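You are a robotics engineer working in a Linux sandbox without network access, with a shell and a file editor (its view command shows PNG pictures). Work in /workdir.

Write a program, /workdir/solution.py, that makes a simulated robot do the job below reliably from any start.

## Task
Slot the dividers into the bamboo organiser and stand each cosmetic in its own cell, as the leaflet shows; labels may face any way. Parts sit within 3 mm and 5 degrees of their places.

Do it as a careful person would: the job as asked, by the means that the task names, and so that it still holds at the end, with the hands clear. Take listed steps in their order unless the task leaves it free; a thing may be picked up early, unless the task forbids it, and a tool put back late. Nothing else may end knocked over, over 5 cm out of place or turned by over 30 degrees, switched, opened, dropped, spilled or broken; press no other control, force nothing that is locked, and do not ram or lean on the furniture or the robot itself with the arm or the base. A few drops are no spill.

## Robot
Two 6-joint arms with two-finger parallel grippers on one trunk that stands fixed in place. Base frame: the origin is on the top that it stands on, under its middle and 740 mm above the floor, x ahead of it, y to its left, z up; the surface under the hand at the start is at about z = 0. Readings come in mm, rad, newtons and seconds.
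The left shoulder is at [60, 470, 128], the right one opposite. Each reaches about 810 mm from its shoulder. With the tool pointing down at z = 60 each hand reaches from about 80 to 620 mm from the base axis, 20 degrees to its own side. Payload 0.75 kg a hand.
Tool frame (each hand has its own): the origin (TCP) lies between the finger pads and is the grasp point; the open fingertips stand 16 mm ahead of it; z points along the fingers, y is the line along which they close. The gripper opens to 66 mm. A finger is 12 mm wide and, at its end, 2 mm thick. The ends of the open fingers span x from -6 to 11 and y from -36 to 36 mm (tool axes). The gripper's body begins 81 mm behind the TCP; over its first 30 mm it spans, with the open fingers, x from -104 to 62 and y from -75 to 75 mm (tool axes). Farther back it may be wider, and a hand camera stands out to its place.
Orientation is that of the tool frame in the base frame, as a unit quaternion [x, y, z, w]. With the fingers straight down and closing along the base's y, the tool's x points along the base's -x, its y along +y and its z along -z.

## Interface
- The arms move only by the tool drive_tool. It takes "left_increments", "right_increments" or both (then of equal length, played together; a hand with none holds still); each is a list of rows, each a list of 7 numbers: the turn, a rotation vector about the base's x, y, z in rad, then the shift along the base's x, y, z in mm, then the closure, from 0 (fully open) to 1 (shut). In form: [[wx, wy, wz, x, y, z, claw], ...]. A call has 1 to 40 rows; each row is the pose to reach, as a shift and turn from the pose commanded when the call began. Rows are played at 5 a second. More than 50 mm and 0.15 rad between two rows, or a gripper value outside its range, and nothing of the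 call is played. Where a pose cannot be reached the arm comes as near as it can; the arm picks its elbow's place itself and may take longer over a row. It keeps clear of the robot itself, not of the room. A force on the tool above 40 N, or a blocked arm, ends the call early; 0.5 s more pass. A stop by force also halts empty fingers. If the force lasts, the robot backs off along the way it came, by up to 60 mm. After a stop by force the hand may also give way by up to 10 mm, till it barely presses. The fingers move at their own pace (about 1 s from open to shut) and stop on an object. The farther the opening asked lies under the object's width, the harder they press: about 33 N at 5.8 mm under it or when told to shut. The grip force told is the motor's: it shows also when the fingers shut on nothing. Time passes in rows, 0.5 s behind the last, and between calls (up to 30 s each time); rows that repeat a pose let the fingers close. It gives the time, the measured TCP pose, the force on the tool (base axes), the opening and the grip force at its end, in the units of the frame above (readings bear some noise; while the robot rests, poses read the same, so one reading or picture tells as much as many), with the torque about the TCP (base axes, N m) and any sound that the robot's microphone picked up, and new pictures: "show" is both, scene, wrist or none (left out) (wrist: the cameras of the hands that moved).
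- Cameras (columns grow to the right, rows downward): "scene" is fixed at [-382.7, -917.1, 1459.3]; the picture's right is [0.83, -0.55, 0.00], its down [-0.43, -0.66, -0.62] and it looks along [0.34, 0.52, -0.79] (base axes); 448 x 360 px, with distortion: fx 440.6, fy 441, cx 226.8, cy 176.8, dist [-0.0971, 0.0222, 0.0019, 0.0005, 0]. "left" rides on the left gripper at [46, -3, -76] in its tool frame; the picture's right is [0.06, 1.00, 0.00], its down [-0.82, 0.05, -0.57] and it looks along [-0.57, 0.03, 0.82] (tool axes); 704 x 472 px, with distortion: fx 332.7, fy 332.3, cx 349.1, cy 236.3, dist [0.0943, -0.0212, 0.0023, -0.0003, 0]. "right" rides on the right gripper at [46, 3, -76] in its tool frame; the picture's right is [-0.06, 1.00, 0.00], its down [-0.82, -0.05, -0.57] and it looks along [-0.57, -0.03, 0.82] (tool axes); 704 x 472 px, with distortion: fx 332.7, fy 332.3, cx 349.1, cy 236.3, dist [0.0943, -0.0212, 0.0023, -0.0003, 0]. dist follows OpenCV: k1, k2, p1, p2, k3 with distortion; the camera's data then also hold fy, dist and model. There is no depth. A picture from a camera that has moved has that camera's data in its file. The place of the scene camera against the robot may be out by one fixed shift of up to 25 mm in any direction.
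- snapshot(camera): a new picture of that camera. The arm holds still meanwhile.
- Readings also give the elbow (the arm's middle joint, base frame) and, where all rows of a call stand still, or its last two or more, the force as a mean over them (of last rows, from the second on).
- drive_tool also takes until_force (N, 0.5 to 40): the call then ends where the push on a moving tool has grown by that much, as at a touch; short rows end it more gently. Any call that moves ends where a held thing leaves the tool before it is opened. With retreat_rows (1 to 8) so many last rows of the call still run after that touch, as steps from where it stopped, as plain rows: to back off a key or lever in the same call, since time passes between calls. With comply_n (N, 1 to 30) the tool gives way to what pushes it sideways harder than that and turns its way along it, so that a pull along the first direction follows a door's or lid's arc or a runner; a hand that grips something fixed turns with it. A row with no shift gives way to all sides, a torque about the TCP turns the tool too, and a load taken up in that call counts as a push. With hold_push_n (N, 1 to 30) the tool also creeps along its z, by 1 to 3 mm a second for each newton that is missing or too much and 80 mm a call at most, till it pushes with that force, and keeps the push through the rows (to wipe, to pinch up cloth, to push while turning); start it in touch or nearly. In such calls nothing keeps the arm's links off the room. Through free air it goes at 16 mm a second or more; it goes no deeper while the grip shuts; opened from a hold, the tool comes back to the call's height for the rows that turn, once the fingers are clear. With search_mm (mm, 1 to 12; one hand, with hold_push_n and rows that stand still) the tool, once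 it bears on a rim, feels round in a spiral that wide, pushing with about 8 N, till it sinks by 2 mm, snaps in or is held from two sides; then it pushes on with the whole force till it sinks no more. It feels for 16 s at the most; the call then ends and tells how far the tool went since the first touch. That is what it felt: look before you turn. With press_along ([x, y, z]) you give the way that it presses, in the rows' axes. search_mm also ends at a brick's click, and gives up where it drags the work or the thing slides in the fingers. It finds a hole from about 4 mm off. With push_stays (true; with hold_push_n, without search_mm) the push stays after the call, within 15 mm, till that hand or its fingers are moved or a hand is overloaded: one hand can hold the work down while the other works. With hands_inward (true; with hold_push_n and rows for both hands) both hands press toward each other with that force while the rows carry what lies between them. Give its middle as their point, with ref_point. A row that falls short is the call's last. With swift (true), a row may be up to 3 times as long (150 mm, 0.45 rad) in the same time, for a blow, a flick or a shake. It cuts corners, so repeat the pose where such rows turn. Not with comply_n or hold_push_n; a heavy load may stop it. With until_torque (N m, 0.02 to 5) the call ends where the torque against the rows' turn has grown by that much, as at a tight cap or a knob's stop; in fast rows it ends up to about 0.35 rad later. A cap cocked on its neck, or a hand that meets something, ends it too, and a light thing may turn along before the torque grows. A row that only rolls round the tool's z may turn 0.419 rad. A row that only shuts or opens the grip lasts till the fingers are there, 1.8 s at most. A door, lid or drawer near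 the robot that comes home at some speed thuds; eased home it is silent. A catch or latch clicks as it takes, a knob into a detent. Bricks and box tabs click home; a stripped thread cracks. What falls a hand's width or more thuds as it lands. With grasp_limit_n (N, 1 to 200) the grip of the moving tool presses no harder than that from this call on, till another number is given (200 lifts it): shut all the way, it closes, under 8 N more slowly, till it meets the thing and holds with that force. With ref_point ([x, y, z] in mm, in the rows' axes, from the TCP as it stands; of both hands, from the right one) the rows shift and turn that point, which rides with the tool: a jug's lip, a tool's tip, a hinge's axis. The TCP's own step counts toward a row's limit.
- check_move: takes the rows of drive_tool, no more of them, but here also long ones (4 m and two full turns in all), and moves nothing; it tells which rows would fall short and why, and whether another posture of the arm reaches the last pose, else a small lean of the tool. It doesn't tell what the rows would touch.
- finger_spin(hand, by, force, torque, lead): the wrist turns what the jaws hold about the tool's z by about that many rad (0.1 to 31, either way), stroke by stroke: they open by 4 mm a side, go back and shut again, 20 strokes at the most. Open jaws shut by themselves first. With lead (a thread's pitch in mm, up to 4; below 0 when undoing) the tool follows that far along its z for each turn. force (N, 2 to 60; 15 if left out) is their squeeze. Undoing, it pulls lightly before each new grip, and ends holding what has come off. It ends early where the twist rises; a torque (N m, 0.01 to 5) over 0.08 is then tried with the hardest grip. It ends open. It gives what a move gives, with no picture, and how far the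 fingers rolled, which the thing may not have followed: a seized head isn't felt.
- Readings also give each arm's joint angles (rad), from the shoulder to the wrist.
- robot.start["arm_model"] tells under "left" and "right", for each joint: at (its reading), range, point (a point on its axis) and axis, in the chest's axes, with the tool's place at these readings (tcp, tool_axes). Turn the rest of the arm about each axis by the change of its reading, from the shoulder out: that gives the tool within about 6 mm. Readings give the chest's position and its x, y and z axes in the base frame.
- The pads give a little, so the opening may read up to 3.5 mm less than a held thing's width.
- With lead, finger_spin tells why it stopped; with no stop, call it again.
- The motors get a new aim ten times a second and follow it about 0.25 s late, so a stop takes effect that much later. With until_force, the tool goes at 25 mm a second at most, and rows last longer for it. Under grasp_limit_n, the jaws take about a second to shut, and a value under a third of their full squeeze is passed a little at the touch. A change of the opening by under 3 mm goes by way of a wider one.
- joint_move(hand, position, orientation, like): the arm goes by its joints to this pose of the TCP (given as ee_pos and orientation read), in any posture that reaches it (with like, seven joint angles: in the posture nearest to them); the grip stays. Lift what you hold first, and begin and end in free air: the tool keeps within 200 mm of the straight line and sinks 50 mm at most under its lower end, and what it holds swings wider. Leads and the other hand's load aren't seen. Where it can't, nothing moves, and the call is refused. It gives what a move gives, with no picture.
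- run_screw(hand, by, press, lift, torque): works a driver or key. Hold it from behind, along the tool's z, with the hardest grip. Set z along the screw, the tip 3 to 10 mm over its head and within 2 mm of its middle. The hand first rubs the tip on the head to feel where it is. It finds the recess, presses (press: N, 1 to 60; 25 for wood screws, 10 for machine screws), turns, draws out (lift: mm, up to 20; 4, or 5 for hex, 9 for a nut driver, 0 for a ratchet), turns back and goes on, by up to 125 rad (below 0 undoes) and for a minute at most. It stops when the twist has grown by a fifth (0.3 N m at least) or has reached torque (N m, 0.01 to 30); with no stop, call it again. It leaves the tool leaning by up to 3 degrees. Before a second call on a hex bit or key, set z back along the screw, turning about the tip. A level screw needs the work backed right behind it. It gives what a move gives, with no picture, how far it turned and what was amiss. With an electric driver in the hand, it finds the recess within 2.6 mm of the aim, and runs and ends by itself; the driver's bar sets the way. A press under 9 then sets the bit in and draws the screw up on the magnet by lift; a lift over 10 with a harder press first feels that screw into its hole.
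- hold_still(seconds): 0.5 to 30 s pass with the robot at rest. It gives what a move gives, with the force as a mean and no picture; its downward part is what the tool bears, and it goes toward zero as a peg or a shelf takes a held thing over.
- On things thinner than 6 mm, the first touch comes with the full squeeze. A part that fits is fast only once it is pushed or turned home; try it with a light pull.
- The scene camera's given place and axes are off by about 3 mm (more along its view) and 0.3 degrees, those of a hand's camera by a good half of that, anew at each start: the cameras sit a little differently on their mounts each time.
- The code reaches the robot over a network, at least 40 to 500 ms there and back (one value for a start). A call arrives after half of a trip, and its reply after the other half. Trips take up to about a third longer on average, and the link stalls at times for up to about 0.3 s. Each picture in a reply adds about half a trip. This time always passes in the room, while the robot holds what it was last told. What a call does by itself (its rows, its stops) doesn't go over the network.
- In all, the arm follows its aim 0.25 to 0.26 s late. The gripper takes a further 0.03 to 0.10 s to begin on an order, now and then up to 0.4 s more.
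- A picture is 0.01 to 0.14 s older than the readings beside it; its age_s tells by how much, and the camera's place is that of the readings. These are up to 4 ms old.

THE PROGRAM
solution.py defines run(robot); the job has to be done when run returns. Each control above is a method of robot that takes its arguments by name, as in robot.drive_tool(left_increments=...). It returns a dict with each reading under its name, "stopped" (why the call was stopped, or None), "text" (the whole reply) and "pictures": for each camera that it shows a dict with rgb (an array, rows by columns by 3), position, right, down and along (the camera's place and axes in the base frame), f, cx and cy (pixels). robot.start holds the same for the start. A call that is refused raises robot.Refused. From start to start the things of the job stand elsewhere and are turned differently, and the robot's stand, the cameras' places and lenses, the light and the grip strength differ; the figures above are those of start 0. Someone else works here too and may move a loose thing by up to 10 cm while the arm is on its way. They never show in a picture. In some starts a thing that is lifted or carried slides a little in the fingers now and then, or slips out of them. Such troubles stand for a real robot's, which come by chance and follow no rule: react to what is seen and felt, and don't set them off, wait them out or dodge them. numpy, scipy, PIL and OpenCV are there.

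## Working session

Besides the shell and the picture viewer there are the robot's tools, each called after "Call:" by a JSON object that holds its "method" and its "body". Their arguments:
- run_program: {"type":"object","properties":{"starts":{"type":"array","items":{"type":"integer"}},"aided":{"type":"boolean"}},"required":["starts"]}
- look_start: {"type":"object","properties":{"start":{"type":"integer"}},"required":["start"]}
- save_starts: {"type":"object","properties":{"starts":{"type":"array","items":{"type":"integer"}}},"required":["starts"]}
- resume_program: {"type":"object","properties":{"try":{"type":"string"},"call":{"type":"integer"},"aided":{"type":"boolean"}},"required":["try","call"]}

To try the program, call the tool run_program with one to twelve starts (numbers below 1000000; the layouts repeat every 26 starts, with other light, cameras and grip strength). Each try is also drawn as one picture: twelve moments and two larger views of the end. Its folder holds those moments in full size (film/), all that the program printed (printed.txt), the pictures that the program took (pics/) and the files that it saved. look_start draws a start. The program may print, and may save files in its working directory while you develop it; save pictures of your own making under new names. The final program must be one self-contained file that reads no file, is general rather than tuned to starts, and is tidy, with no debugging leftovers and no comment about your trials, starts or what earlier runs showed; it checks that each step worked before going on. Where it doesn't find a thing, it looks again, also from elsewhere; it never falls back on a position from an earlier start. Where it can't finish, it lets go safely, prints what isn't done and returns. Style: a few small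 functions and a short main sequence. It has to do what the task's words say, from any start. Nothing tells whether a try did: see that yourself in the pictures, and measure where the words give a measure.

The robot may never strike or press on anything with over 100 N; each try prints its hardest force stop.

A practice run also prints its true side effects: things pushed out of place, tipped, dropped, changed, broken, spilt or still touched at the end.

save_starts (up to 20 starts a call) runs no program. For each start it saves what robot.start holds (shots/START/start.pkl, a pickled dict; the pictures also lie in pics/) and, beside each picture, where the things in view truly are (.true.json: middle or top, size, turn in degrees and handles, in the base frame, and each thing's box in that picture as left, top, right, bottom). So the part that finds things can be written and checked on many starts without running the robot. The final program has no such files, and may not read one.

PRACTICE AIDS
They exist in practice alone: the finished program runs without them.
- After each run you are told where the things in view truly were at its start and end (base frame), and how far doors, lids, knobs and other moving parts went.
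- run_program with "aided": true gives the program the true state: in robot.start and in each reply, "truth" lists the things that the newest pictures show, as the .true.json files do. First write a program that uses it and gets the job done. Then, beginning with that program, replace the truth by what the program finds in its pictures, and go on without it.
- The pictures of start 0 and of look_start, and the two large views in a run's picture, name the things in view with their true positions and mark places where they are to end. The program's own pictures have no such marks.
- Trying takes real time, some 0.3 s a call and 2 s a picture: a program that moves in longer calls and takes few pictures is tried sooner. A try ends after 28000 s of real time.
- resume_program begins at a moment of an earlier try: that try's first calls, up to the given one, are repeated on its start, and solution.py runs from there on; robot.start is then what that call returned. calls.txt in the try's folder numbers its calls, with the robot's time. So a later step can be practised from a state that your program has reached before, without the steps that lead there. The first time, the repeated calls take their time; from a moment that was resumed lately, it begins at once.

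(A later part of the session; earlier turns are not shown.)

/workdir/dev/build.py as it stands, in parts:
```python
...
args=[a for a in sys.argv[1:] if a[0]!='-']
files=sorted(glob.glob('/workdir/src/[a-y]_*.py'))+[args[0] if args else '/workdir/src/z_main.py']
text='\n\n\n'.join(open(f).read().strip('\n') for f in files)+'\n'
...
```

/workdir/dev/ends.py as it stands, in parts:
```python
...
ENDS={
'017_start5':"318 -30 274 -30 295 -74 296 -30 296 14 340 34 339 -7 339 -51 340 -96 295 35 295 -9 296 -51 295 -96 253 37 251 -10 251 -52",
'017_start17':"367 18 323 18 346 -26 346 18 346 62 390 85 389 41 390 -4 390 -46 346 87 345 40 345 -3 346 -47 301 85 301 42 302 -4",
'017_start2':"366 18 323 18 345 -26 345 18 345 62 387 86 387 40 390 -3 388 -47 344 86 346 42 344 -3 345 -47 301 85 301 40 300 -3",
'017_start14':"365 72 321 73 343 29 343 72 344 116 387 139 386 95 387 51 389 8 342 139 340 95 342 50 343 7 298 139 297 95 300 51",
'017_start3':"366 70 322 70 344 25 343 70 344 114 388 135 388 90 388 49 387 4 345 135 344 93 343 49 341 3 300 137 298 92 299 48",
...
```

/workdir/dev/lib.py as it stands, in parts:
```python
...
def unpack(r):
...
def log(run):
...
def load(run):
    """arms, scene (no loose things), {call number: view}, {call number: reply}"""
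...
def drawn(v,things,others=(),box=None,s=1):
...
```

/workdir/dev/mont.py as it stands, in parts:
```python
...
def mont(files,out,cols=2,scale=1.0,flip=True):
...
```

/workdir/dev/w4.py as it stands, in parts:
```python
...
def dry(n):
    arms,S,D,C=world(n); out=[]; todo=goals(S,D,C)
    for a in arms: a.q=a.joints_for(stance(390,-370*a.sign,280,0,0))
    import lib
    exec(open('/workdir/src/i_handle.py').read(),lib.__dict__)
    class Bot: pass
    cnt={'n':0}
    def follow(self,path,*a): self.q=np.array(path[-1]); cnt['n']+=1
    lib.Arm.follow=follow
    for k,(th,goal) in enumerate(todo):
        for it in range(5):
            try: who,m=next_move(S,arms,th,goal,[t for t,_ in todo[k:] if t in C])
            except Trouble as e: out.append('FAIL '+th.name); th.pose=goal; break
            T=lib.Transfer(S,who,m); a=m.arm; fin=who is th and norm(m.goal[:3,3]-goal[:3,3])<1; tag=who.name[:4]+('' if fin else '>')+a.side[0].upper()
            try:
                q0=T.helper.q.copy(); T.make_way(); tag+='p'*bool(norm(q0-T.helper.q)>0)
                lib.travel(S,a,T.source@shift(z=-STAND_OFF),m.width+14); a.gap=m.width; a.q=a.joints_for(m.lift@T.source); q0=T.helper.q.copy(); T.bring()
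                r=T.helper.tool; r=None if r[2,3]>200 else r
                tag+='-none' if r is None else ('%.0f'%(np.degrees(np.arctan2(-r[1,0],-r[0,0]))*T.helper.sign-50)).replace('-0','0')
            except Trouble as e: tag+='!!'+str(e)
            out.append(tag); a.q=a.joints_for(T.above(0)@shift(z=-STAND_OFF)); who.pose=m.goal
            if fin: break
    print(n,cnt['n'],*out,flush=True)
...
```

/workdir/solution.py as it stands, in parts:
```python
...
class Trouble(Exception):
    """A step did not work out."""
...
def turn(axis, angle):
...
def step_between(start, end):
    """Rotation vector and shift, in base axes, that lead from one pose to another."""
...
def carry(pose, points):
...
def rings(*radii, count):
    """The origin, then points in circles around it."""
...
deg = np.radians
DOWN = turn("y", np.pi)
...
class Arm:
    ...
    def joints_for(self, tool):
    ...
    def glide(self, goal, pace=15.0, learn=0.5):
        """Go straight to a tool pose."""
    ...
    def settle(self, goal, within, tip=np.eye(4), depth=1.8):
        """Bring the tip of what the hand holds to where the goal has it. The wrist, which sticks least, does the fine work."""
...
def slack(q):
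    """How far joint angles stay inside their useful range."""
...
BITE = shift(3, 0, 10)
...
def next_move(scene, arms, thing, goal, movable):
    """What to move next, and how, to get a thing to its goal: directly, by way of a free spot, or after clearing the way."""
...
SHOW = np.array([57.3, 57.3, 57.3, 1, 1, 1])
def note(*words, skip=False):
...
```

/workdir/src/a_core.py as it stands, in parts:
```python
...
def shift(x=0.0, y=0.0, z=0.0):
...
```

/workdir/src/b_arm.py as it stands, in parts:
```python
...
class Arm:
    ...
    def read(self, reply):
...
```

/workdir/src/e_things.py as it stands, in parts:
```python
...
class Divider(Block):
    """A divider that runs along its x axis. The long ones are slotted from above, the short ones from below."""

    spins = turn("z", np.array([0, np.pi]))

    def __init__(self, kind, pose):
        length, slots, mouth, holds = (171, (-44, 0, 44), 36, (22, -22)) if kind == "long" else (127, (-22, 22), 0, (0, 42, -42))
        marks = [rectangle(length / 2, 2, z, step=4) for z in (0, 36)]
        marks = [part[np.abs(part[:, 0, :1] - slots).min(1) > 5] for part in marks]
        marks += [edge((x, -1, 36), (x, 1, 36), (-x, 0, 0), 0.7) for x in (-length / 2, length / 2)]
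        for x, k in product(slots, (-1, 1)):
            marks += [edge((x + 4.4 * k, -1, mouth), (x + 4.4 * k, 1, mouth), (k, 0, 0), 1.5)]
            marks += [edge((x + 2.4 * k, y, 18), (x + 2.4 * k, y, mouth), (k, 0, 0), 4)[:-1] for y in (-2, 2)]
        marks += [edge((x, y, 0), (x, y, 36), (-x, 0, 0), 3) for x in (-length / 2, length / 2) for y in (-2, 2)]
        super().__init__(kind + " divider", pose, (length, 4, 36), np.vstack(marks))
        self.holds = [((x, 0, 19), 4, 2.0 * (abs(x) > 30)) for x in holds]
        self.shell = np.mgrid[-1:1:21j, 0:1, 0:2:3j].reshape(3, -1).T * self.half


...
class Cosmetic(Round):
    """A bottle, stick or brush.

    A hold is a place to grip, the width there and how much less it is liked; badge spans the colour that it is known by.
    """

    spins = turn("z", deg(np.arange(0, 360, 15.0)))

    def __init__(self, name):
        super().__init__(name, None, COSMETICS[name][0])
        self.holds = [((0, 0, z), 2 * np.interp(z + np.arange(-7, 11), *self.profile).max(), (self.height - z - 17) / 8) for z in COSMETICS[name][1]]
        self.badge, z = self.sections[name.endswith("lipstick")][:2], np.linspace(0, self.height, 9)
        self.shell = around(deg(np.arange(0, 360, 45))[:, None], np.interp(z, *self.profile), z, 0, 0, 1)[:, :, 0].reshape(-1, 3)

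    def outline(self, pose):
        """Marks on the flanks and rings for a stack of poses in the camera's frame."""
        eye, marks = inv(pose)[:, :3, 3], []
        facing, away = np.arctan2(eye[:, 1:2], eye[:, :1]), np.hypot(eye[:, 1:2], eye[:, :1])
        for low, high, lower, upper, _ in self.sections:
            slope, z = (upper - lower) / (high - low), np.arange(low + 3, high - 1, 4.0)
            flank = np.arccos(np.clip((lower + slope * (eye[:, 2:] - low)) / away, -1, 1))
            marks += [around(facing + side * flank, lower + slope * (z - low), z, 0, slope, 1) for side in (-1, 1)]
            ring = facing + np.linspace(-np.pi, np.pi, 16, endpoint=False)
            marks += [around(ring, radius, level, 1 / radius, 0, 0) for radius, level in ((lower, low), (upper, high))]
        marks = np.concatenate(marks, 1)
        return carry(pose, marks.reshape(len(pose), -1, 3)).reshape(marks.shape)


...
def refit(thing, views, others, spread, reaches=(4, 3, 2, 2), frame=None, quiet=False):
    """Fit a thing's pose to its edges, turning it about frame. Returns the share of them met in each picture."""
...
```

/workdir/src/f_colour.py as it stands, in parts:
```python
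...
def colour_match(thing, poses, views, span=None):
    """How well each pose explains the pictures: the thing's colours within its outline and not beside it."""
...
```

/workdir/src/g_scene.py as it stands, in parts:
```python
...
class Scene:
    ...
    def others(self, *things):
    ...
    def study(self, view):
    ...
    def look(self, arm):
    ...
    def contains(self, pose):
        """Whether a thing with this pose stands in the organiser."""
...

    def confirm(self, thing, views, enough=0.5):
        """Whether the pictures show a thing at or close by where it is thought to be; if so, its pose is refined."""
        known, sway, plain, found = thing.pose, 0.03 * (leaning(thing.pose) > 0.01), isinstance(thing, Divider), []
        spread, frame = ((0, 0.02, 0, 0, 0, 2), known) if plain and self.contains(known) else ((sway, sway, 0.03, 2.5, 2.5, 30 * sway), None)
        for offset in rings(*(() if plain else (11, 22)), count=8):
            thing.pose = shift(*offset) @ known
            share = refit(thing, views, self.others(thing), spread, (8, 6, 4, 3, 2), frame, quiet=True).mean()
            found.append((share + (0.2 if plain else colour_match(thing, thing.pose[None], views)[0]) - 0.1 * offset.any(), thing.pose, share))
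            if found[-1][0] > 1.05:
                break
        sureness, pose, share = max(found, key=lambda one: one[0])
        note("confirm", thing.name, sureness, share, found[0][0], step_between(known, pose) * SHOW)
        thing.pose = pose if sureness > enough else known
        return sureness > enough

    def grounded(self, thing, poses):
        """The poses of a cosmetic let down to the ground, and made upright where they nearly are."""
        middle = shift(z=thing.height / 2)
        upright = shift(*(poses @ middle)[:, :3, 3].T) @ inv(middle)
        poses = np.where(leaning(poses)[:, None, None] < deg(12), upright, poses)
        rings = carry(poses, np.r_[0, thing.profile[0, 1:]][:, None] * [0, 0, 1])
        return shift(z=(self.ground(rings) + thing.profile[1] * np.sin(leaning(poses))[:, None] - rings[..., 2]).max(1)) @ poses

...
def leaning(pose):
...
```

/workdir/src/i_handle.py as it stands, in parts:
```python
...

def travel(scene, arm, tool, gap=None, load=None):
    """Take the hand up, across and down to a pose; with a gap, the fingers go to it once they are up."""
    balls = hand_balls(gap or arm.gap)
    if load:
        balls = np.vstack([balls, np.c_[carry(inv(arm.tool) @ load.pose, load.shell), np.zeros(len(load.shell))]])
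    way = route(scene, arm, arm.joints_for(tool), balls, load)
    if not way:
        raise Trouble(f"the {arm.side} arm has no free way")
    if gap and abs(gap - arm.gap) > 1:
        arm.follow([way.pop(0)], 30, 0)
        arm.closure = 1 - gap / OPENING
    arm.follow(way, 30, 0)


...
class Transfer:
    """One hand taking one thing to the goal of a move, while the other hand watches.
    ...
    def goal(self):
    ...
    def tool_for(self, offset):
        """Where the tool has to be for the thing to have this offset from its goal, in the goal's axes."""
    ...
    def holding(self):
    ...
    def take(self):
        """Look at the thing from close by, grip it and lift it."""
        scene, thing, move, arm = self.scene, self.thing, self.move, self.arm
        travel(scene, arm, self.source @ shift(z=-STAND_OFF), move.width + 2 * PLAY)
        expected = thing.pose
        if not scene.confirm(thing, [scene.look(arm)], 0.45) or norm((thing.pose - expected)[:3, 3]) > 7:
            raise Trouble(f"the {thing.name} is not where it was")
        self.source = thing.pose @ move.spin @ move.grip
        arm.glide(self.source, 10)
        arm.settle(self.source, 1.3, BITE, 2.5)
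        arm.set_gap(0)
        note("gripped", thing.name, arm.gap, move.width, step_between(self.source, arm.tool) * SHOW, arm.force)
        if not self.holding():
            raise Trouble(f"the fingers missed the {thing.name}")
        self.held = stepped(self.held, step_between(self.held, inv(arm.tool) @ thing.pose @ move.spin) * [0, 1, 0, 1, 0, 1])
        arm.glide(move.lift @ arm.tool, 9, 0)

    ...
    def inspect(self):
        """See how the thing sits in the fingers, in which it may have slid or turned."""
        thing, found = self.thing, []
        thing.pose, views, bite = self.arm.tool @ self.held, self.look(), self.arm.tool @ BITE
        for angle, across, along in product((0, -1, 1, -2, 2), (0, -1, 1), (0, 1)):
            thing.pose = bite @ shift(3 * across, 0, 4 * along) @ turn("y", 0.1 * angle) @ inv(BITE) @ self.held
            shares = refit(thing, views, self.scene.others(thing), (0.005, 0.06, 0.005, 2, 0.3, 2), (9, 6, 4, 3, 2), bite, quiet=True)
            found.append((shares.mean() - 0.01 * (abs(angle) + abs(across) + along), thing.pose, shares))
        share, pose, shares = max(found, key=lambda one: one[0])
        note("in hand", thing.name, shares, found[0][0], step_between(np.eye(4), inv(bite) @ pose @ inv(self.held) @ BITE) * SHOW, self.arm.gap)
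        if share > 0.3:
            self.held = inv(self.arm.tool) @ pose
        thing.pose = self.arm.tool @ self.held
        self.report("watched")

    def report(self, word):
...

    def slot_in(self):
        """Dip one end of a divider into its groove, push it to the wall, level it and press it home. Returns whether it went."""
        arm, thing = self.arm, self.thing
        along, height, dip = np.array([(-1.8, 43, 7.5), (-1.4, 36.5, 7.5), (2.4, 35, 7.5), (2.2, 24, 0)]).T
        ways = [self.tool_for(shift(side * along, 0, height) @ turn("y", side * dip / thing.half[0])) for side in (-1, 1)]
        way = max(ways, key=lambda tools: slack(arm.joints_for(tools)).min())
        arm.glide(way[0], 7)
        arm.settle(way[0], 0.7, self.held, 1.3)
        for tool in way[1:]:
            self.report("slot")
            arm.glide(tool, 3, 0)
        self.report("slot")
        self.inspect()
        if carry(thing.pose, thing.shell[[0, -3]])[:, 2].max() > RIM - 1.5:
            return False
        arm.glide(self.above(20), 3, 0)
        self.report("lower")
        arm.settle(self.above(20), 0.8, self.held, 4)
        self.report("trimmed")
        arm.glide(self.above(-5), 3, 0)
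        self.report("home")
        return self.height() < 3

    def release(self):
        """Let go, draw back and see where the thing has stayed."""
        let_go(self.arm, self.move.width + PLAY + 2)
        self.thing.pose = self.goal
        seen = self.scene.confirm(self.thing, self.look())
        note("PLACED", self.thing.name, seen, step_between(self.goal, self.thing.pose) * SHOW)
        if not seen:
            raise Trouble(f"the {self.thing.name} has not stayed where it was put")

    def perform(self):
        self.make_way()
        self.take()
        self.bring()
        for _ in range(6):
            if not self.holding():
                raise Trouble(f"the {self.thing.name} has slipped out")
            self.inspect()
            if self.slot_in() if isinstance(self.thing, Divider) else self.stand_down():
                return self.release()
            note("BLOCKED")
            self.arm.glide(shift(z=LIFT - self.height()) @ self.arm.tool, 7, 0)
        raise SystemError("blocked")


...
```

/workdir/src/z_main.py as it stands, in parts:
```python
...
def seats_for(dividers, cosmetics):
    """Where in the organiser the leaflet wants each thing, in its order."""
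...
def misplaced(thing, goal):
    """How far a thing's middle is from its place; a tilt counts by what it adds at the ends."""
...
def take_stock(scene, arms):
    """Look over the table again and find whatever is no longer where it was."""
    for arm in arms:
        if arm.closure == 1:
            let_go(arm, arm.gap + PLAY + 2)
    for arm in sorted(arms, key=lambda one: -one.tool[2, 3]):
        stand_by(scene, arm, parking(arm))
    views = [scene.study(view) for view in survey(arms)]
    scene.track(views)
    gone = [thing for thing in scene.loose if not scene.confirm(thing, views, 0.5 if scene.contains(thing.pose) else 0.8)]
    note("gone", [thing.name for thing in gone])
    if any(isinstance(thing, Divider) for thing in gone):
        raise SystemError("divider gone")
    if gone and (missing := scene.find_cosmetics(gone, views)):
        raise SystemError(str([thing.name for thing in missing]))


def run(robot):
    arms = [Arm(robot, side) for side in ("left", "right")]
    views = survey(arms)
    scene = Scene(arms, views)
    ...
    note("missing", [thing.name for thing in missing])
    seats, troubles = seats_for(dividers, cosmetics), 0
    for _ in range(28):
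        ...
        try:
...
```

```bash
cd /workdir/dev; cat > p4.py <<'E'
from lib import *
from ends import *
rows=[];X=[]
for run in ENDS:
    arms,S,V,R=load(run); d=log(run)
    for r in pickle.load(open(f'/workdir/runs/{run}/places.pkl','rb')):
        A=arms[r['side']=='right']
        def q(n):
            while r['side']+'_increments' not in d['calls'][n-1][1]: n-=1
            A.read(R[n]); return A.q.copy()
        q0,q1,q2=q(r['n']),q(r['n2']),q(r['n2']+1); t2=A.tool
        final=(inv(r['tray2'])@r['final'])[:2,3]
        ax=(inv(r['tray1'])@r['tool2'])[:2,1]; ax=ax/norm(ax); B=np.array([[ax[1],-ax[0]],ax])
        e=final-(inv(r['tray1'])@r['tool2']@r['held1'])[:2,3]
        mv=((inv(r['tray1'])@t2@r['held1'])[:3,3]-(inv(r['tray1'])@r['tool2']@r['held1'])[:3,3])
        F=lambda n:np.array(R[n][r['side']+'_force'])[:2]@B.T
        T=lambda n:np.array(R[n][r['side']+'_wrist_torque'])
        n0=r['n']
        while r['side']+'_increments' not in d['calls'][n0-1][1]: n0-=1
        rows.append(np.r_[e@B.T,mv[:2]@B.T,F(r['n2'])-F(n0),(q1-q0)*57.3*([A.sign,1,1,A.sign,1,A.sign])])
        if len(rows)<14: print(run[4:],r['name'][:8].ljust(8),r['side'][0],rows[-1].round(1))
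rows=np.array(rows); print(rows.std(0)); print(np.corrcoef(rows.T)[:2].round(2))
E
export OMP_NUM_THREADS=1 OPENBLAS_NUM_THREADS=1; python p4.py
```

```text
start5 primer   r [  0.6  -0.4  -0.6   0.1   5.2  -2.6  -0.2  -1.3  12.7   0.3 -12.1  -0.9]
start5 face mis r [ -0.9  -0.8  -0.4   0.4 -14.6   9.7  -0.3  -3.4  17.    0.5 -15.   -0.3]
start5 lip glos r [  0.8   1.9   0.6   1.7   1.6  -0.6   0.   -0.   10.9   0.2 -11.3  -0.1]
start5 kabuki b r [ 0.5  0.1  0.9 -0.9  2.6 -4.6  0.2  2.5  6.5  0.9 -9.6 -1.3]
start5 red lips r [  0.4   0.5   0.2   0.1  -0.3  -2.5   0.6  -0.9  12.3  -0.8 -11.4   0.3]
start5 pink lip r [ 0.6  0.6  0.3 -0.6  7.4  3.5  0.   1.8  7.1 -0.4 -9.1  1.4]
start5 orange l r [-0.4  0.1 -1.1  0.1 -1.1 -2.   0.2  3.8  4.1 -1.  -7.7  1.5]
start5 blush st r [  0.1   0.5  -0.4   0.6  -4.7  -3.7   0.3   4.5   5.4  -3.1 -10.4   3.7]
start5 blue nai r [ 0.4  0.8  0.1  0.2 -1.4 -1.8  0.3  0.9  8.7 -0.3 -9.7  0.1]
start5 green na r [-0.4  0.  -0.9 -0.6 -2.3 -0.9  0.3  1.9  7.6 -1.1 -9.5  1.4]
start5 yellow n r [ 0.8 -0.   0.9  0.2 -2.3 -0.5  0.   2.6  6.1 -0.3 -9.   0.9]
start17 primer   r [ 0.6  1.8 -1.4  1.2 -5.   4.9  0.3 -0.6 10.9  1.3 -9.4 -2.9]
start17 face mis l [-1.1 -0.1  0.5  1.3 -0.6  0.5  0.2  0.1  9.6 -1.2 -9.5  0.9]
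[0.74 0.82 0.85 0.64 5.83 3.85 0.27 1.93 3.18 1.4  2.16 2.48]
[[ 1.   -0.06  0.15 -0.05 -0.01  0.1   0.06  0.12 -0.1   0.28  0.13 -0.21]
 [-0.06  1.   -0.02  0.29 -0.12  0.07  0.27 -0.15  0.13 -0.04 -0.13  0.1 ]]
```

```bash
cd /workdir; for s in 5 17 2 14 3; do grep "PLACED.*divider\|home\|BLOCKED" runs/017_start$s/notes.txt | cut -c1-100 | paste -sd' ' | sed 's/\[[0-9]*\] home/\n home/g; s/ divider True//g'; done; sed -n '/\[2[12][0-9]\]/p' runs/017_start5/notes.txt | grep -v "refit\|route" | tail -5;  grep "^\[260\]" runs/017_start5/notes.txt | grep -v "refit\|route" | cut -c1-120; grep "^\[4[23][0-9]\]\|^\[44[0-9]\]" runs/017_start17/notes.txt | grep -v "refit\|route" | cut -c1-130; ls v
```

```text
 home [-0.53 -0.15 -0.13  0.05  0.44  0.8 ] [-0.2 -2.6  4.1] [65] PLACED long [ 0.17  0.    0.   -0.    0.    0.32] 
 home [-0.11 -0.32 -0.06 -0.19 -0.98  0.57] [-5.6 13.7 -0.3] [101] PLACED long [ 0.24  0.    0.    0.   -0.    1.09] 
 home [-0.38 -0.28  0.02  1.46 -0.34  0.48] [ 1.3 -4.1  4.8] [131] PLACED short [-0.    0.36 -0.    0.   -0.   -0.81] [155] BLOCKED [165] BLOCKED 
 home [-0.37 -0.31 -0.49 -0.46 -1.6   0.38] [-1.5 -1.9  1.3] [188] PLACED short [ 0.   -0.03  0.    0.    0.   -0.7 ] 
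 home [-0.04  0.03 -0.1  -0.36 -0.22  0.02] [ 3.  -3.9  4.3] [217] PLACED short [-0.    0.5  -0.   -0.   -0.   -0.31]

 home [-0.06 -0.07 -0.03  0.37  0.02  0.25] [ 0.8 -0.7  2.3] [67] PLACED long [ 0.   0.   0.  -0.   0.   0.2] 
 home [-0.36 -0.27 -0.17 -0.56 -1.52  0.48] [-3.7  5.3  1.7] [97] PLACED long [ 0.2  -0.    0.   -0.   -0.    0.68] 
 home [-0.29 -0.2  -0.19 -0.4  -2.4   2.59] [-4.2  5.8 -0.4] [124] PLACED short [-0.    0.6  -0.    0.    0.   -0.53] 
 home [-0.38 -0.31 -0.18  0.33 -1.31  0.19] [ 4.8 -9.2  5.3] [149] PLACED short [-0.   -0.02 -0.    0.   -0.   -0.55] 
 home [-0.15 -0.21 -0.3   0.05 -1.55 -0.25] [ 0.6 -0.4  7.2] [180] PLACED short [-0.   -0.07  0.    0.   -0.   -0.54] [437] BLOCKED

 home [-0.31 -0.09  0.11  1.1  -0.16 -0.27] [ 4.7 -7.   5. ] [65] PLACED long [ 0.22 -0.    0.   -0.    0.    0.89] 
 home [-0.45 -0.32 -0.02  0.3  -1.28  1.26] [-1.7  0.   3.4] [89] PLACED long [0.22 0.   0.   0.   0.   1.28] 
 home [-0.39 -0.19 -0.08  0.66 -1.53  1.1 ] [-0.8  3.   1.4] [117] PLACED short [ 0.    0.86 -0.    0.    0.   -0.4 ] [136] BLOCKED 
 home [-0.39 -0.38 -0.02  0.51 -0.96  0.32] [ 2.4 -2.9  3.3] [154] PLACED short [ 0.    0.28  0.   -0.    0.   -0.71] 
 home [-0.17 -0.37 -0.1   0.29 -0.73  0.39] [-2.1  1.2  4.1] [177] PLACED short [-0.   -0.07 -0.   -0.   -0.   -0.68]

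 home [-0.09 -0.01 -0.16 -0.46  0.11 -0.02] [-1.5  0.8  4. ] [65] PLACED long [ 0.46  0.01  0.   -0.    0.    0.74] 
 home [-0.16 -0.24  0.1   0.18 -0.83  0.53] [ 2.3 -3.4  8.3] [95] PLACED long [ 0.09  0.    0.    0.   -0.    0.96] 
 home [-0.31 -0.25 -0.13  0.38 -0.47  0.9 ] [ 2.2 -3.3  3.3] [117] PLACED short [ 0.   -0.04  0.    0.   -0.    0.48] 
 home [-0.39 -0.38  0.    0.48 -0.95  0.46] [0.9 0.2 2.8] [144] PLACED short [-0.    0.35  0.    0.   -0.   -0.35] 
 home [-0.18 -0.11  0.12  1.52 -2.14 -0.65] [ 1.1 -2.   5.1] [169] PLACED short [-0.    0.24 -0.   -0.    0.    0.07]

 home [-0.43 -0.13  0.24  1.14 -0.08 -0.03] [ 3.7 -4.1  5.5] [70] PLACED long [ 0.22  0.    0.   -0.   -0.    0.24] 
 home [-0.43 -0.25  0.03  0.34 -0.82 -0.3 ] [-2.6  3.4  1.4] [93] PLACED long [ 0.15  0.    0.   -0.   -0.   -0.51] 
 home [-0.22 -0.29 -0.04  0.41 -2.12  0.14] [ 2.9 -5.   4.1] [122] PLACED short [ 0.   -0.06  0.   -0.    0.   -1.2 ] 
 home [-0.44 -0.3   0.22  0.92 -0.26 -0.48] [-1.8  3.2  2.6] [150] PLACED short [ 0.   -0.2  -0.    0.   -0.    0.05] 
 home [-0.09 -0.26 -0.04  0.98 -0.2  -1.  ] [-0.9  2.5  4.3] [175] PLACED short [-0.    0.05  0.    0.    0.   -0.04]
[217] confirm short divider 0.96 0.76 0.96 [-0.    0.5  -0.   -0.   -0.   -0.31]
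[217] PLACED short divider True [-0.    0.5  -0.   -0.   -0.   -0.31]
[217] MOVE primer right 40.52 [ 444.59 -334.45    8.  ] [339.83  37.45  16.  ] [ 0. 10. 10.]
[222] confirm primer 0.59 0.33 0.51 [ -0.     0.     0.   -10.16  -2.06   0.  ]
[222] TROUBLE the primer is not where it was
[260] confirm long divider 1.00 0.80 1.00 [-0.03 -0.   -0.    0.   -0.    0.31]
[260] confirm long divider 0.99 0.79 0.99 [-0.16 -0.   -0.   -0.    0.   -0.62]
[260] confirm short divider 0.89 0.69 0.89 [-0.    0.77 -0.    0.    0.    0.64]
[260] confirm short divider 0.94 0.74 0.94 [-0.    0.97 -0.   -0.   -0.    1.17]
[260] confirm short divider 0.89 0.69 0.89 [ 0.   -0.51 -0.    0.01  0.    1.13]
[260] confirm face mist 1.37 0.81 1.37 [-0.    0.    0.    0.03  0.05  0.  ]
[260] confirm lip gloss 1.22 0.71 1.22 [-0.   -0.    0.   -0.06  0.23  0.  ]
[260] confirm red lipstick 1.51 0.82 1.51 [-0.   -0.    0.    0.11 -0.04  0.  ]
[260] confirm pink lipstick 1.62 0.85 1.62 [-0.    0.    0.    0.25 -0.01  0.  ]
[260] confirm orange lipstick 1.56 0.85 1.56 [-0.    0.   -0.    0.3  -0.09  0.  ]
[260] confirm blue nail varnish 1.16 0.84 1.16 [-0.   -0.    0.    0.09  0.03  0.  ]
[260] confirm green nail varnish 1.41 0.85 1.41 [-0.    0.   -0.    0.09 -0.05  0.  ]
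[260] confirm yellow nail varnish 1.37 0.86 1.37 [ 0.   -0.   -0.    0.13  0.06  0.  ]
[260] confirm primer 1.16 0.53 1.16 [-0.   -0.    0.    8.83  2.58  0.  ]
[260] confirm kabuki brush 1.52 0.75 1.52 [ 0.   -0.    0.    0.14  0.12  0.  ]
[260] confirm blush stick 1.39 0.76 1.39 [-0.    0.   -0.    0.13 -0.15  0.  ]
[260] gone []
[260] MOVE primer right 40.52 [ 443.26 -333.93    8.  ] [339.93  37.16  16.  ] [ 0. 10. 10.]
[420] confirm blue nail varnish 0.97 0.78 0.97 [-0.   -0.    0.    0.13 -0.23  0.  ]
[420] PLACED blue nail varnish True [-0.   -0.    0.    0.13 -0.23  0.  ]
[420] MOVE green nail varnish right 37.74 [ 172.91 -332.04   -0.  ] [299.18  41.66  16.  ] [ 0. 20. 20.]
[425] confirm green nail varnish 1.42 0.87 1.42 [-0.   -0.    0.    0.5  -0.24  0.  ]
[428] gripped green nail varnish 16.10 17.48 [-1.79  0.16 -0.19 -0.11 -0.1  -0.13] [-1.5 -1.4 -0.6]
[434] in hand green nail varnish [0.42 0.55] 0.46 [-0.22 -0.83 -0.07 -1.29  0.45  6.41] 15.40
[434] watched [-1.23  0.64 -0.06 -0.34  0.54 49.96] [-0.9 -2.9 -2.5]
[435] down [-0.44  0.05 -0.15  0.25 -0.17 43.63] [ 2.5  5.4 -0.8]
[436] down [-0.28  0.27 -0.19 -1.54 -1.49 29.43] [-3.4 -8.5 -3.1]
[437] down [ 1.39 -1.1   0.03  4.47  5.8  13.76] [3.5 7.  8. ]
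[437] BLOCKED
[440] in hand green nail varnish [0.58 0.6 ] 0.46 [ 0.09 -6.29  0.04 -4.28 -0.2   9.83] 15.40
[440] watched [-3.46  3.54  0.15 -1.31 -1.27 42.29] [-0.1  1.9 -1.2]
[441] down [-0.31  0.29  0.3   0.55 -1.   39.44] [ 1.4  1.  -2. ]
[443] down [-0.27 -0.09 -0.27  0.33 -1.99 27.39] [-0.5 -3.7 -1. ]
[444] down [ 0.18 -0.14  0.    0.56  1.16  2.63] [ 0.2  0.7 -1.9]
[447] settled [ 0.11 -0.04  0.1  -0.1   0.71  2.32] [ 3.8  6.7 -0.2]
a.png
all15.png
b.png
c.png
carve.png
lefts.png
p.png
q.png
scenes0.png
scenes1.png
scenes2.png
```

```bash
cd /workdir/dev; export OMP_NUM_THREADS=1 OPENBLAS_NUM_THREADS=1; cat > p5.py <<'E'
from lib import *
from mont import mont
arms,S,V,R=load('017_start5'); t=Cosmetic('primer'); t.pose=shift(443.3,-333.9,8); v=S.study(V[222])
k=min(n for n in V if n>260); ims=[drawn(v,[t]),drawn(V[k],[t])]
for w in v,S.study(V[k]): print(colour_match(t,t.pose[None],[w]),refit(copy(t),[w],[],(0,0,0,2.5,2.5,0),(8,6,4,3,2)))
mont(ims,'/workdir/v/p.png',2,.9,False); print(k)
E
python p5.py; grep "^\[26[0-9]\]" ../runs/017_start5/notes.txt | tail -3
```

```text
[0.01] [0.48]
[0.23] [0.77]
263
[266] route 22 0 [ 450.35 -337.4   240.  ] [314.94 -11.05 240.  ]
[267] route 14 0 [390.43 370.57 281.46] [164.33 128.08 240.  ]
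[267] route 14 0 [390.43 370.57 281.46] [164.33 128.08 240.  ]
```

View /workdir/v/p.png

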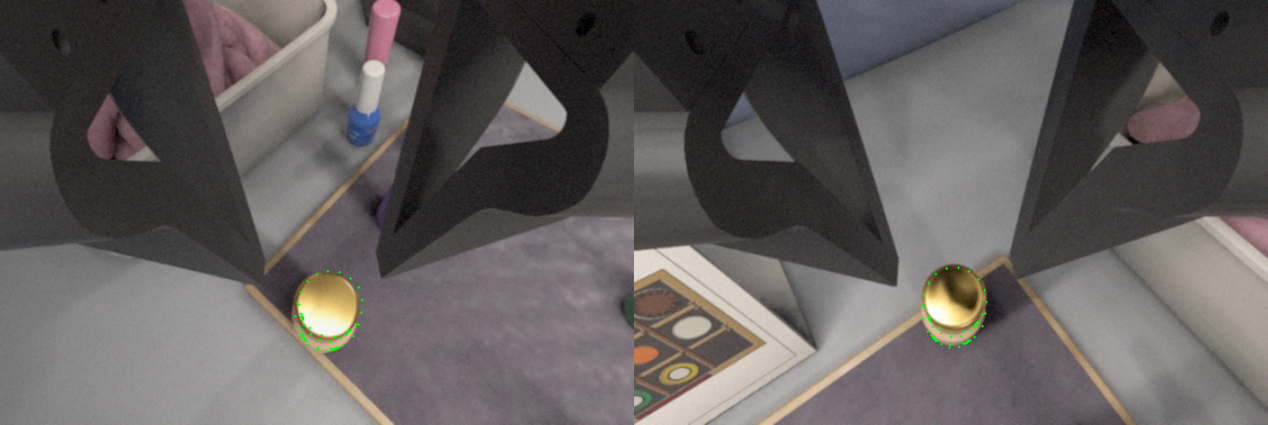

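```bash
cd /workdir; python - <<'E'
p='src/g_scene.py'; s=open(p).read()
old=s[s.index('    def confirm(self, thing, views, enough=0.5):'):s.index('    def grounded(')]
new='''    def confirm(self, thing, views):
        """How surely the pictures show a thing at or close by where it is thought to be, and its pose there."""
        trial, sway, plain, found = copy(thing), 0.03 * (leaning(thing.pose) > 0.01), isinstance(thing, Divider), []
        spread, frame = ((0, 0.02, 0, 0, 0.7, 2), thing.pose) if plain and self.contains(thing.pose) else ((sway, sway, 0.03, 2.5, 2.5, 30 * sway), None)
        for offset in rings(*(() if plain else (11, 22)), count=8):
            trial.pose = shift(*offset) @ thing.pose
            share = refit(trial, views, self.others(thing), spread, (8, 6, 4, 3, 2), frame, quiet=True).mean()
            found.append((share + (0.2 if plain else colour_match(trial, trial.pose[None], views)[0]) - 0.1 * offset.any(), trial.pose))
            if found[-1][0] > 1.05:
                break
        sureness, pose = max(found, key=lambda one: one[0])
        note("confirm", thing.name, sureness, found[0][0], step_between(thing.pose, pose) * SHOW)
        return sureness, pose

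    def follow(self, thing, views, enough):
        """Move a thing to where the pictures show it close by. Returns whether they do."""
        sureness, pose = self.confirm(thing, views)
        if sureness > enough:
            thing.pose = pose
        return sureness > enough

'''
s=s.replace(old,new); open(p,'w').write(s)

p='src/e_things.py'; s=open(p).read()
s=s.replace('''    spins = turn("z", np.array([0, np.pi]))
''','''    spins, doubted = turn("z", np.array([0, np.pi])), False
''').replace('''    spins = turn("z", deg(np.arange(0, 360, 15.0)))
''','''    spins, doubted = turn("z", deg(np.arange(0, 360, 15.0))), False
''')
open(p,'w').write(s)

p='src/i_handle.py'; s=open(p).read()
old=s[s.index('        expected = thing.pose\n'):s.index('        self.source = thing.pose @ move.spin @ move.grip\n        arm.glide')]
new='''        sureness, pose = scene.confirm(thing, [scene.look(arm)])
        moved = norm((pose - thing.pose)[:3, 3])
        if sureness > 0.7 and moved < 7:
            thing.pose = pose
        elif (sureness < 0.4 or moved > 3) and not thing.doubted:
            thing.doubted = True
            raise Trouble(f"the {thing.name} is not where it was")
'''
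s=s.replace(old,new)
old=s[s.index('        for angle, across, along in product('):s.index('        share, pose, shares = max(found')]
new='''        for slip, (angle, across, along) in SLIPS:
            thing.pose = bite @ shift(across, 0, along) @ turn("y", angle) @ inv(BITE) @ self.held
            shares = refit(thing, views, self.scene.others(thing), (0.005, 0.06, 0.005, 2, 0.3, 2), (9, 6, 4, 3, 2), bite, quiet=True)
            found.append((shares.mean() - 0.01 * slip, thing.pose, shares))
            if max(one[0] for one in found) > 0.7 - 0.02 * slip:
                break
'''
s=s.replace(old,new).replace('shares, found[0][0], step_between(np.eye(4)','shares, found[0][0], len(found), step_between(np.eye(4)')
s=s.replace('''def travel(scene''','''# How a thing may have turned, slid across and slid along in the fingers, the smallest slips first.
SLIPS = sorted((abs(angle) + abs(across) + along, (0.1 * angle, 3.0 * across, 4.0 * along))
               for angle, across, along in product(range(-3, 4), range(-1, 2), range(5)))


def travel(scene''',1)
old=s[s.index('    def slot_in(self):'):s.index('        self.inspect()\n        if carry(')]
new='''    def slot_in(self, attempt):
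        """Dip one end of a divider into its groove, push it to the wall, level it and press it home. Returns whether it went."""
        arm, thing = self.arm, self.thing
        along, height, dip = np.array([(-1.8, 43, 7.5), (-1.4, 36.5, 7.5), (1.8, 35, 7.5), (2.4, 28, 0), (2.4, 24, 0)]).T
        ways = [self.tool_for(shift(side * along, 0, height) @ turn("y", side * dip / thing.half[0])) for side in (-1, 1)]
        ways.sort(key=lambda tools: -slack(arm.joints_for(tools)).min())
        over, dipped, pushed, level, entered = ways[attempt // 2 % 2 if slack(arm.joints_for(ways[1])).min() > 0.03 else 0]
        arm.glide(over, 7)
        arm.settle(over, 0.7, self.held, 1.3)
        self.report("over")
        arm.glide(dipped, 3, 0)
        self.report("dipped")
        for tool in pushed, level:
            arm.glide(tool, 3, 0)
            self.report("glided")
            arm.settle(tool, 0.9, self.held, 6)
            self.report("pushed")
        arm.glide(entered, 3, 0)
        self.report("entered")
'''
s=s.replace(old,new)
s=s.replace('''        seen = self.scene.confirm(self.thing, self.look())
''','''        seen = self.scene.follow(self.thing, self.look(), 0.5)
''')
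s=s.replace('''        for _ in range(6):
            if not self.holding():''','''        for attempt in range(8):
            if not self.holding():''').replace("if self.slot_in() if","if self.slot_in(attempt) if")
open(p,'w').write(s)

p='src/z_main.py'; s=open(p).read()
s=s.replace("if not scene.confirm(thing, views, 0.5 if","if not scene.follow(thing, views, 0.5 if")
old=s[s.index('    seats, troubles ='):]
new='''    seats, troubles, checked = seats_for(dividers, cosmetics), 0, False
    for _ in range(40):
        goals = {thing: scene.tray @ seat for thing, seat in seats.items()}
        for thing in dividers:
            if thing in scene.loose and misplaced(thing, goals[thing]) < 3:
                thing.pose = goals[thing]
                scene.loose.remove(thing)
                scene.fixtures.append(thing)
        todo = [thing for thing in goals if misplaced(thing, goals[thing]) > 2 + 0.3 * checked]
        if not todo and checked:
            break
        try:
            checked = not todo
            if checked:
                take_stock(scene, arms)
                note("offsets", np.array([(inv(scene.tray @ seats[thing]) @ thing.pose)[:2, 3] for thing in cosmetics]).ravel())
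                continue
            thing, move = next_move(scene, arms, todo[0], goals[todo[0]], [one for one in todo if one in cosmetics])
            note("MOVE", thing.name, move.arm.side, move.score, thing.pose[:3, 3], move.goal[:3, 3], np.degrees(leaning(np.array([thing.pose, thing.pose @ move.spin @ move.grip @ DOWN, move.goal @ move.grip @ DOWN]))))
            Transfer(scene, thing, move).perform()
        except Trouble as trouble:
            print("Trouble:", trouble)
            note("TROUBLE", trouble)
            troubles += 1
            if troubles > 4:
                break
            take_stock(scene, arms)
    print("worst %.1f" % max(misplaced(thing, scene.tray @ seats[thing]) for thing in goals))
'''
s=s.replace(old,new); open(p,'w').write(s)
E
python dev/build.py; python - <<'E'
import re
s=open('/workdir/solution.py').read()
import subprocess
print(subprocess.run('python -m pyflakes solution.py',shell=True,capture_output=True,text=True,cwd='/workdir'))
E
grep -n "confirm(" src/*.py
```

```text
1401 lines
CompletedProcess(args='python -m pyflakes solution.py', returncode=1, stdout='', stderr='
python3.13: No module named pyflakes\n')
src/g_scene.py:69:    def confirm(self, thing, views):
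src/g_scene.py:85:        sureness, pose = self.confirm(thing, views)
src/i_handle.py:71:        sureness, pose = scene.confirm(thing, [scene.look(arm)])
```

```bash
cd /workdir/dev; cat > smoke.py <<'E'
"""smoke.py RUN [last call]: run the current sources against a logged try, leniently (catches exceptions only)"""
from lib import *
exec(open('/workdir/src/z_main.py').read())
class Lenient(Replay):
    def __getattr__(s,name):
        def call(**k):
            if s.n>=min(len(s.calls),LAST): raise End
            if name=='snapshot':
                while not(s.calls[s.n][0]==name and s.calls[s.n][1]==k):
                    s.n+=1
                    if s.n>=len(s.calls): raise End
                s.n+=1; return unpack(s.calls[s.n-1][2])
            key=[x for x in k if 'increments' in x][0]
            if key in s.calls[s.n][1]: s.n+=1
            m=s.n-1
            while key not in s.calls[m][1]: m-=1
            return unpack(s.calls[m][2])
        return call
LAST=int(sys.argv[2]) if len(sys.argv)>2 else 9999
ROB=Lenient(sys.argv[1])
try: run(ROB)
except End: print('end at',ROB.n)
E
export OMP_NUM_THREADS=1 OPENBLAS_NUM_THREADS=1; time V=1 python smoke.py 017_start3 225 | grep -v "refit\|route\|pin" | cut -c1-120 | tail -32
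```

```text
home [-0.42 -0.26  0.04  0.27 -1.04 -0.19] [-2.6  3.4  1.4]
confirm long divider 0.94 0.94 [ 0.2   0.    0.   -0.43 -0.   -0.07]
PLACED long divider True [ 0.2   0.    0.   -0.43 -0.   -0.07]
MOVE short divider left 34.39 [361.25 315.51   8.  ] [345.44  28.08  16.  ] [0. 0. 0.]
confirm short divider 0.2 0.2 [0. 0. 0. 0. 0. 0.]
Trouble: the short divider is not where it was
TROUBLE the short divider is not where it was
lock left [-0.09 -0.06  0.02  0.6   4.72  3.23] [0.32]
lock left [-0.08 -0.05  0.03  1.47  7.6   8.22] [0.44]
lock left [-0.09 -0.06  0.03  1.65  3.95  3.67] [0.42]
lock left [-0.07 -0.02  0.02  0.38  7.67  4.33] [0.31]
lock left [-0.01 -0.01 -0.01 -0.29  2.93 -0.49] [0.34]
lock left [ 0.03  0.   -0.    0.14 -2.6   0.23] [0.51]
lock right [-0.   -0.    0.   -0.38 -0.34 -0.09] [0.84]
lock right [-0.    0.    0.   -0.62 -0.47  0.09] [0.78]
lock right [-0.   -0.    0.   -0.38 -0.32 -0.09] [0.97]
lock right [-0.   -0.    0.   -0.6  -0.51  0.09] [0.98]
lock right [-0.   -0.    0.   -0.49 -0.38 -0.  ] [0.93]
lock right [ 0.02  0.01  0.01 -0.58  0.44  0.43] [0.23]
confirm short divider 0.41 0.41 [ 0.   -0.   -0.4   3.58  3.05 -0.  ]
confirm short divider 0.49 0.49 [-0.   -0.   -0.04  0.24 -4.8   0.  ]
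confirm short divider 0.42 0.42 [-0.   -0.    0.08  0.17  2.45 -0.  ]
confirm face mist 0.36 0.28 [ 0.   -0.    0.   -7.78  6.45  0.  ]
confirm lip gloss 0.68 0.68 [-0.   -0.    0.    0.57  3.74  0.  ]
confirm red lipstick 0.27 0.27 [ 0.   -0.    0.    0.96  5.14 -0.  ]
confirm orange lipstick 1.32 1.32 [ 0.    0.    0.    0.05  0.23 -0.  ]
confirm blue nail varnish 1.12 1.12 [-0.    0.    0.   -0.41  0.5   0.  ]
confirm green nail varnish 0.48 0.32 [ 0.   -0.   -0.   -4.58  9.16 -0.  ]
confirm yellow nail varnish 1.15 1.15 [-0.   -0.    0.   -0.63 -0.54  0.  ]
confirm primer 0.73 0.73 [ 0.    0.    0.    0.18  0.1  -0.  ]
confirm kabuki brush 0.0 0.0 [0. 0. 0. 0. 0. 0.]
confirm blush stick 1.03 1.03 [ 0.   -0.   -0.    2.62  6.51  0.  ]Traceback (most recent call last):
  File "<string>", line 80, in run
  File "/workdir/src/i_handle.py", line 176, in perform
    self.take()
    ~~~~~~~~~^^
  File "/workdir/src/i_handle.py", line 77, in take
    raise Trouble(f"the {thing.name} is not where it was")
lib.Trouble: the short divider is not where it was

During handling of the above exception, another exception occurred:

Traceback (most recent call last):
  File "/workdir/dev/smoke.py", line 21, in <module>
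    try: run(ROB)
         ~~~^^^^^
  File "<string>", line 87, in run
  File "<string>", line 47, in take_stock
SystemError: divider gone

real	0m27.610s
user	0m27.025s
sys	0m0.592s
```

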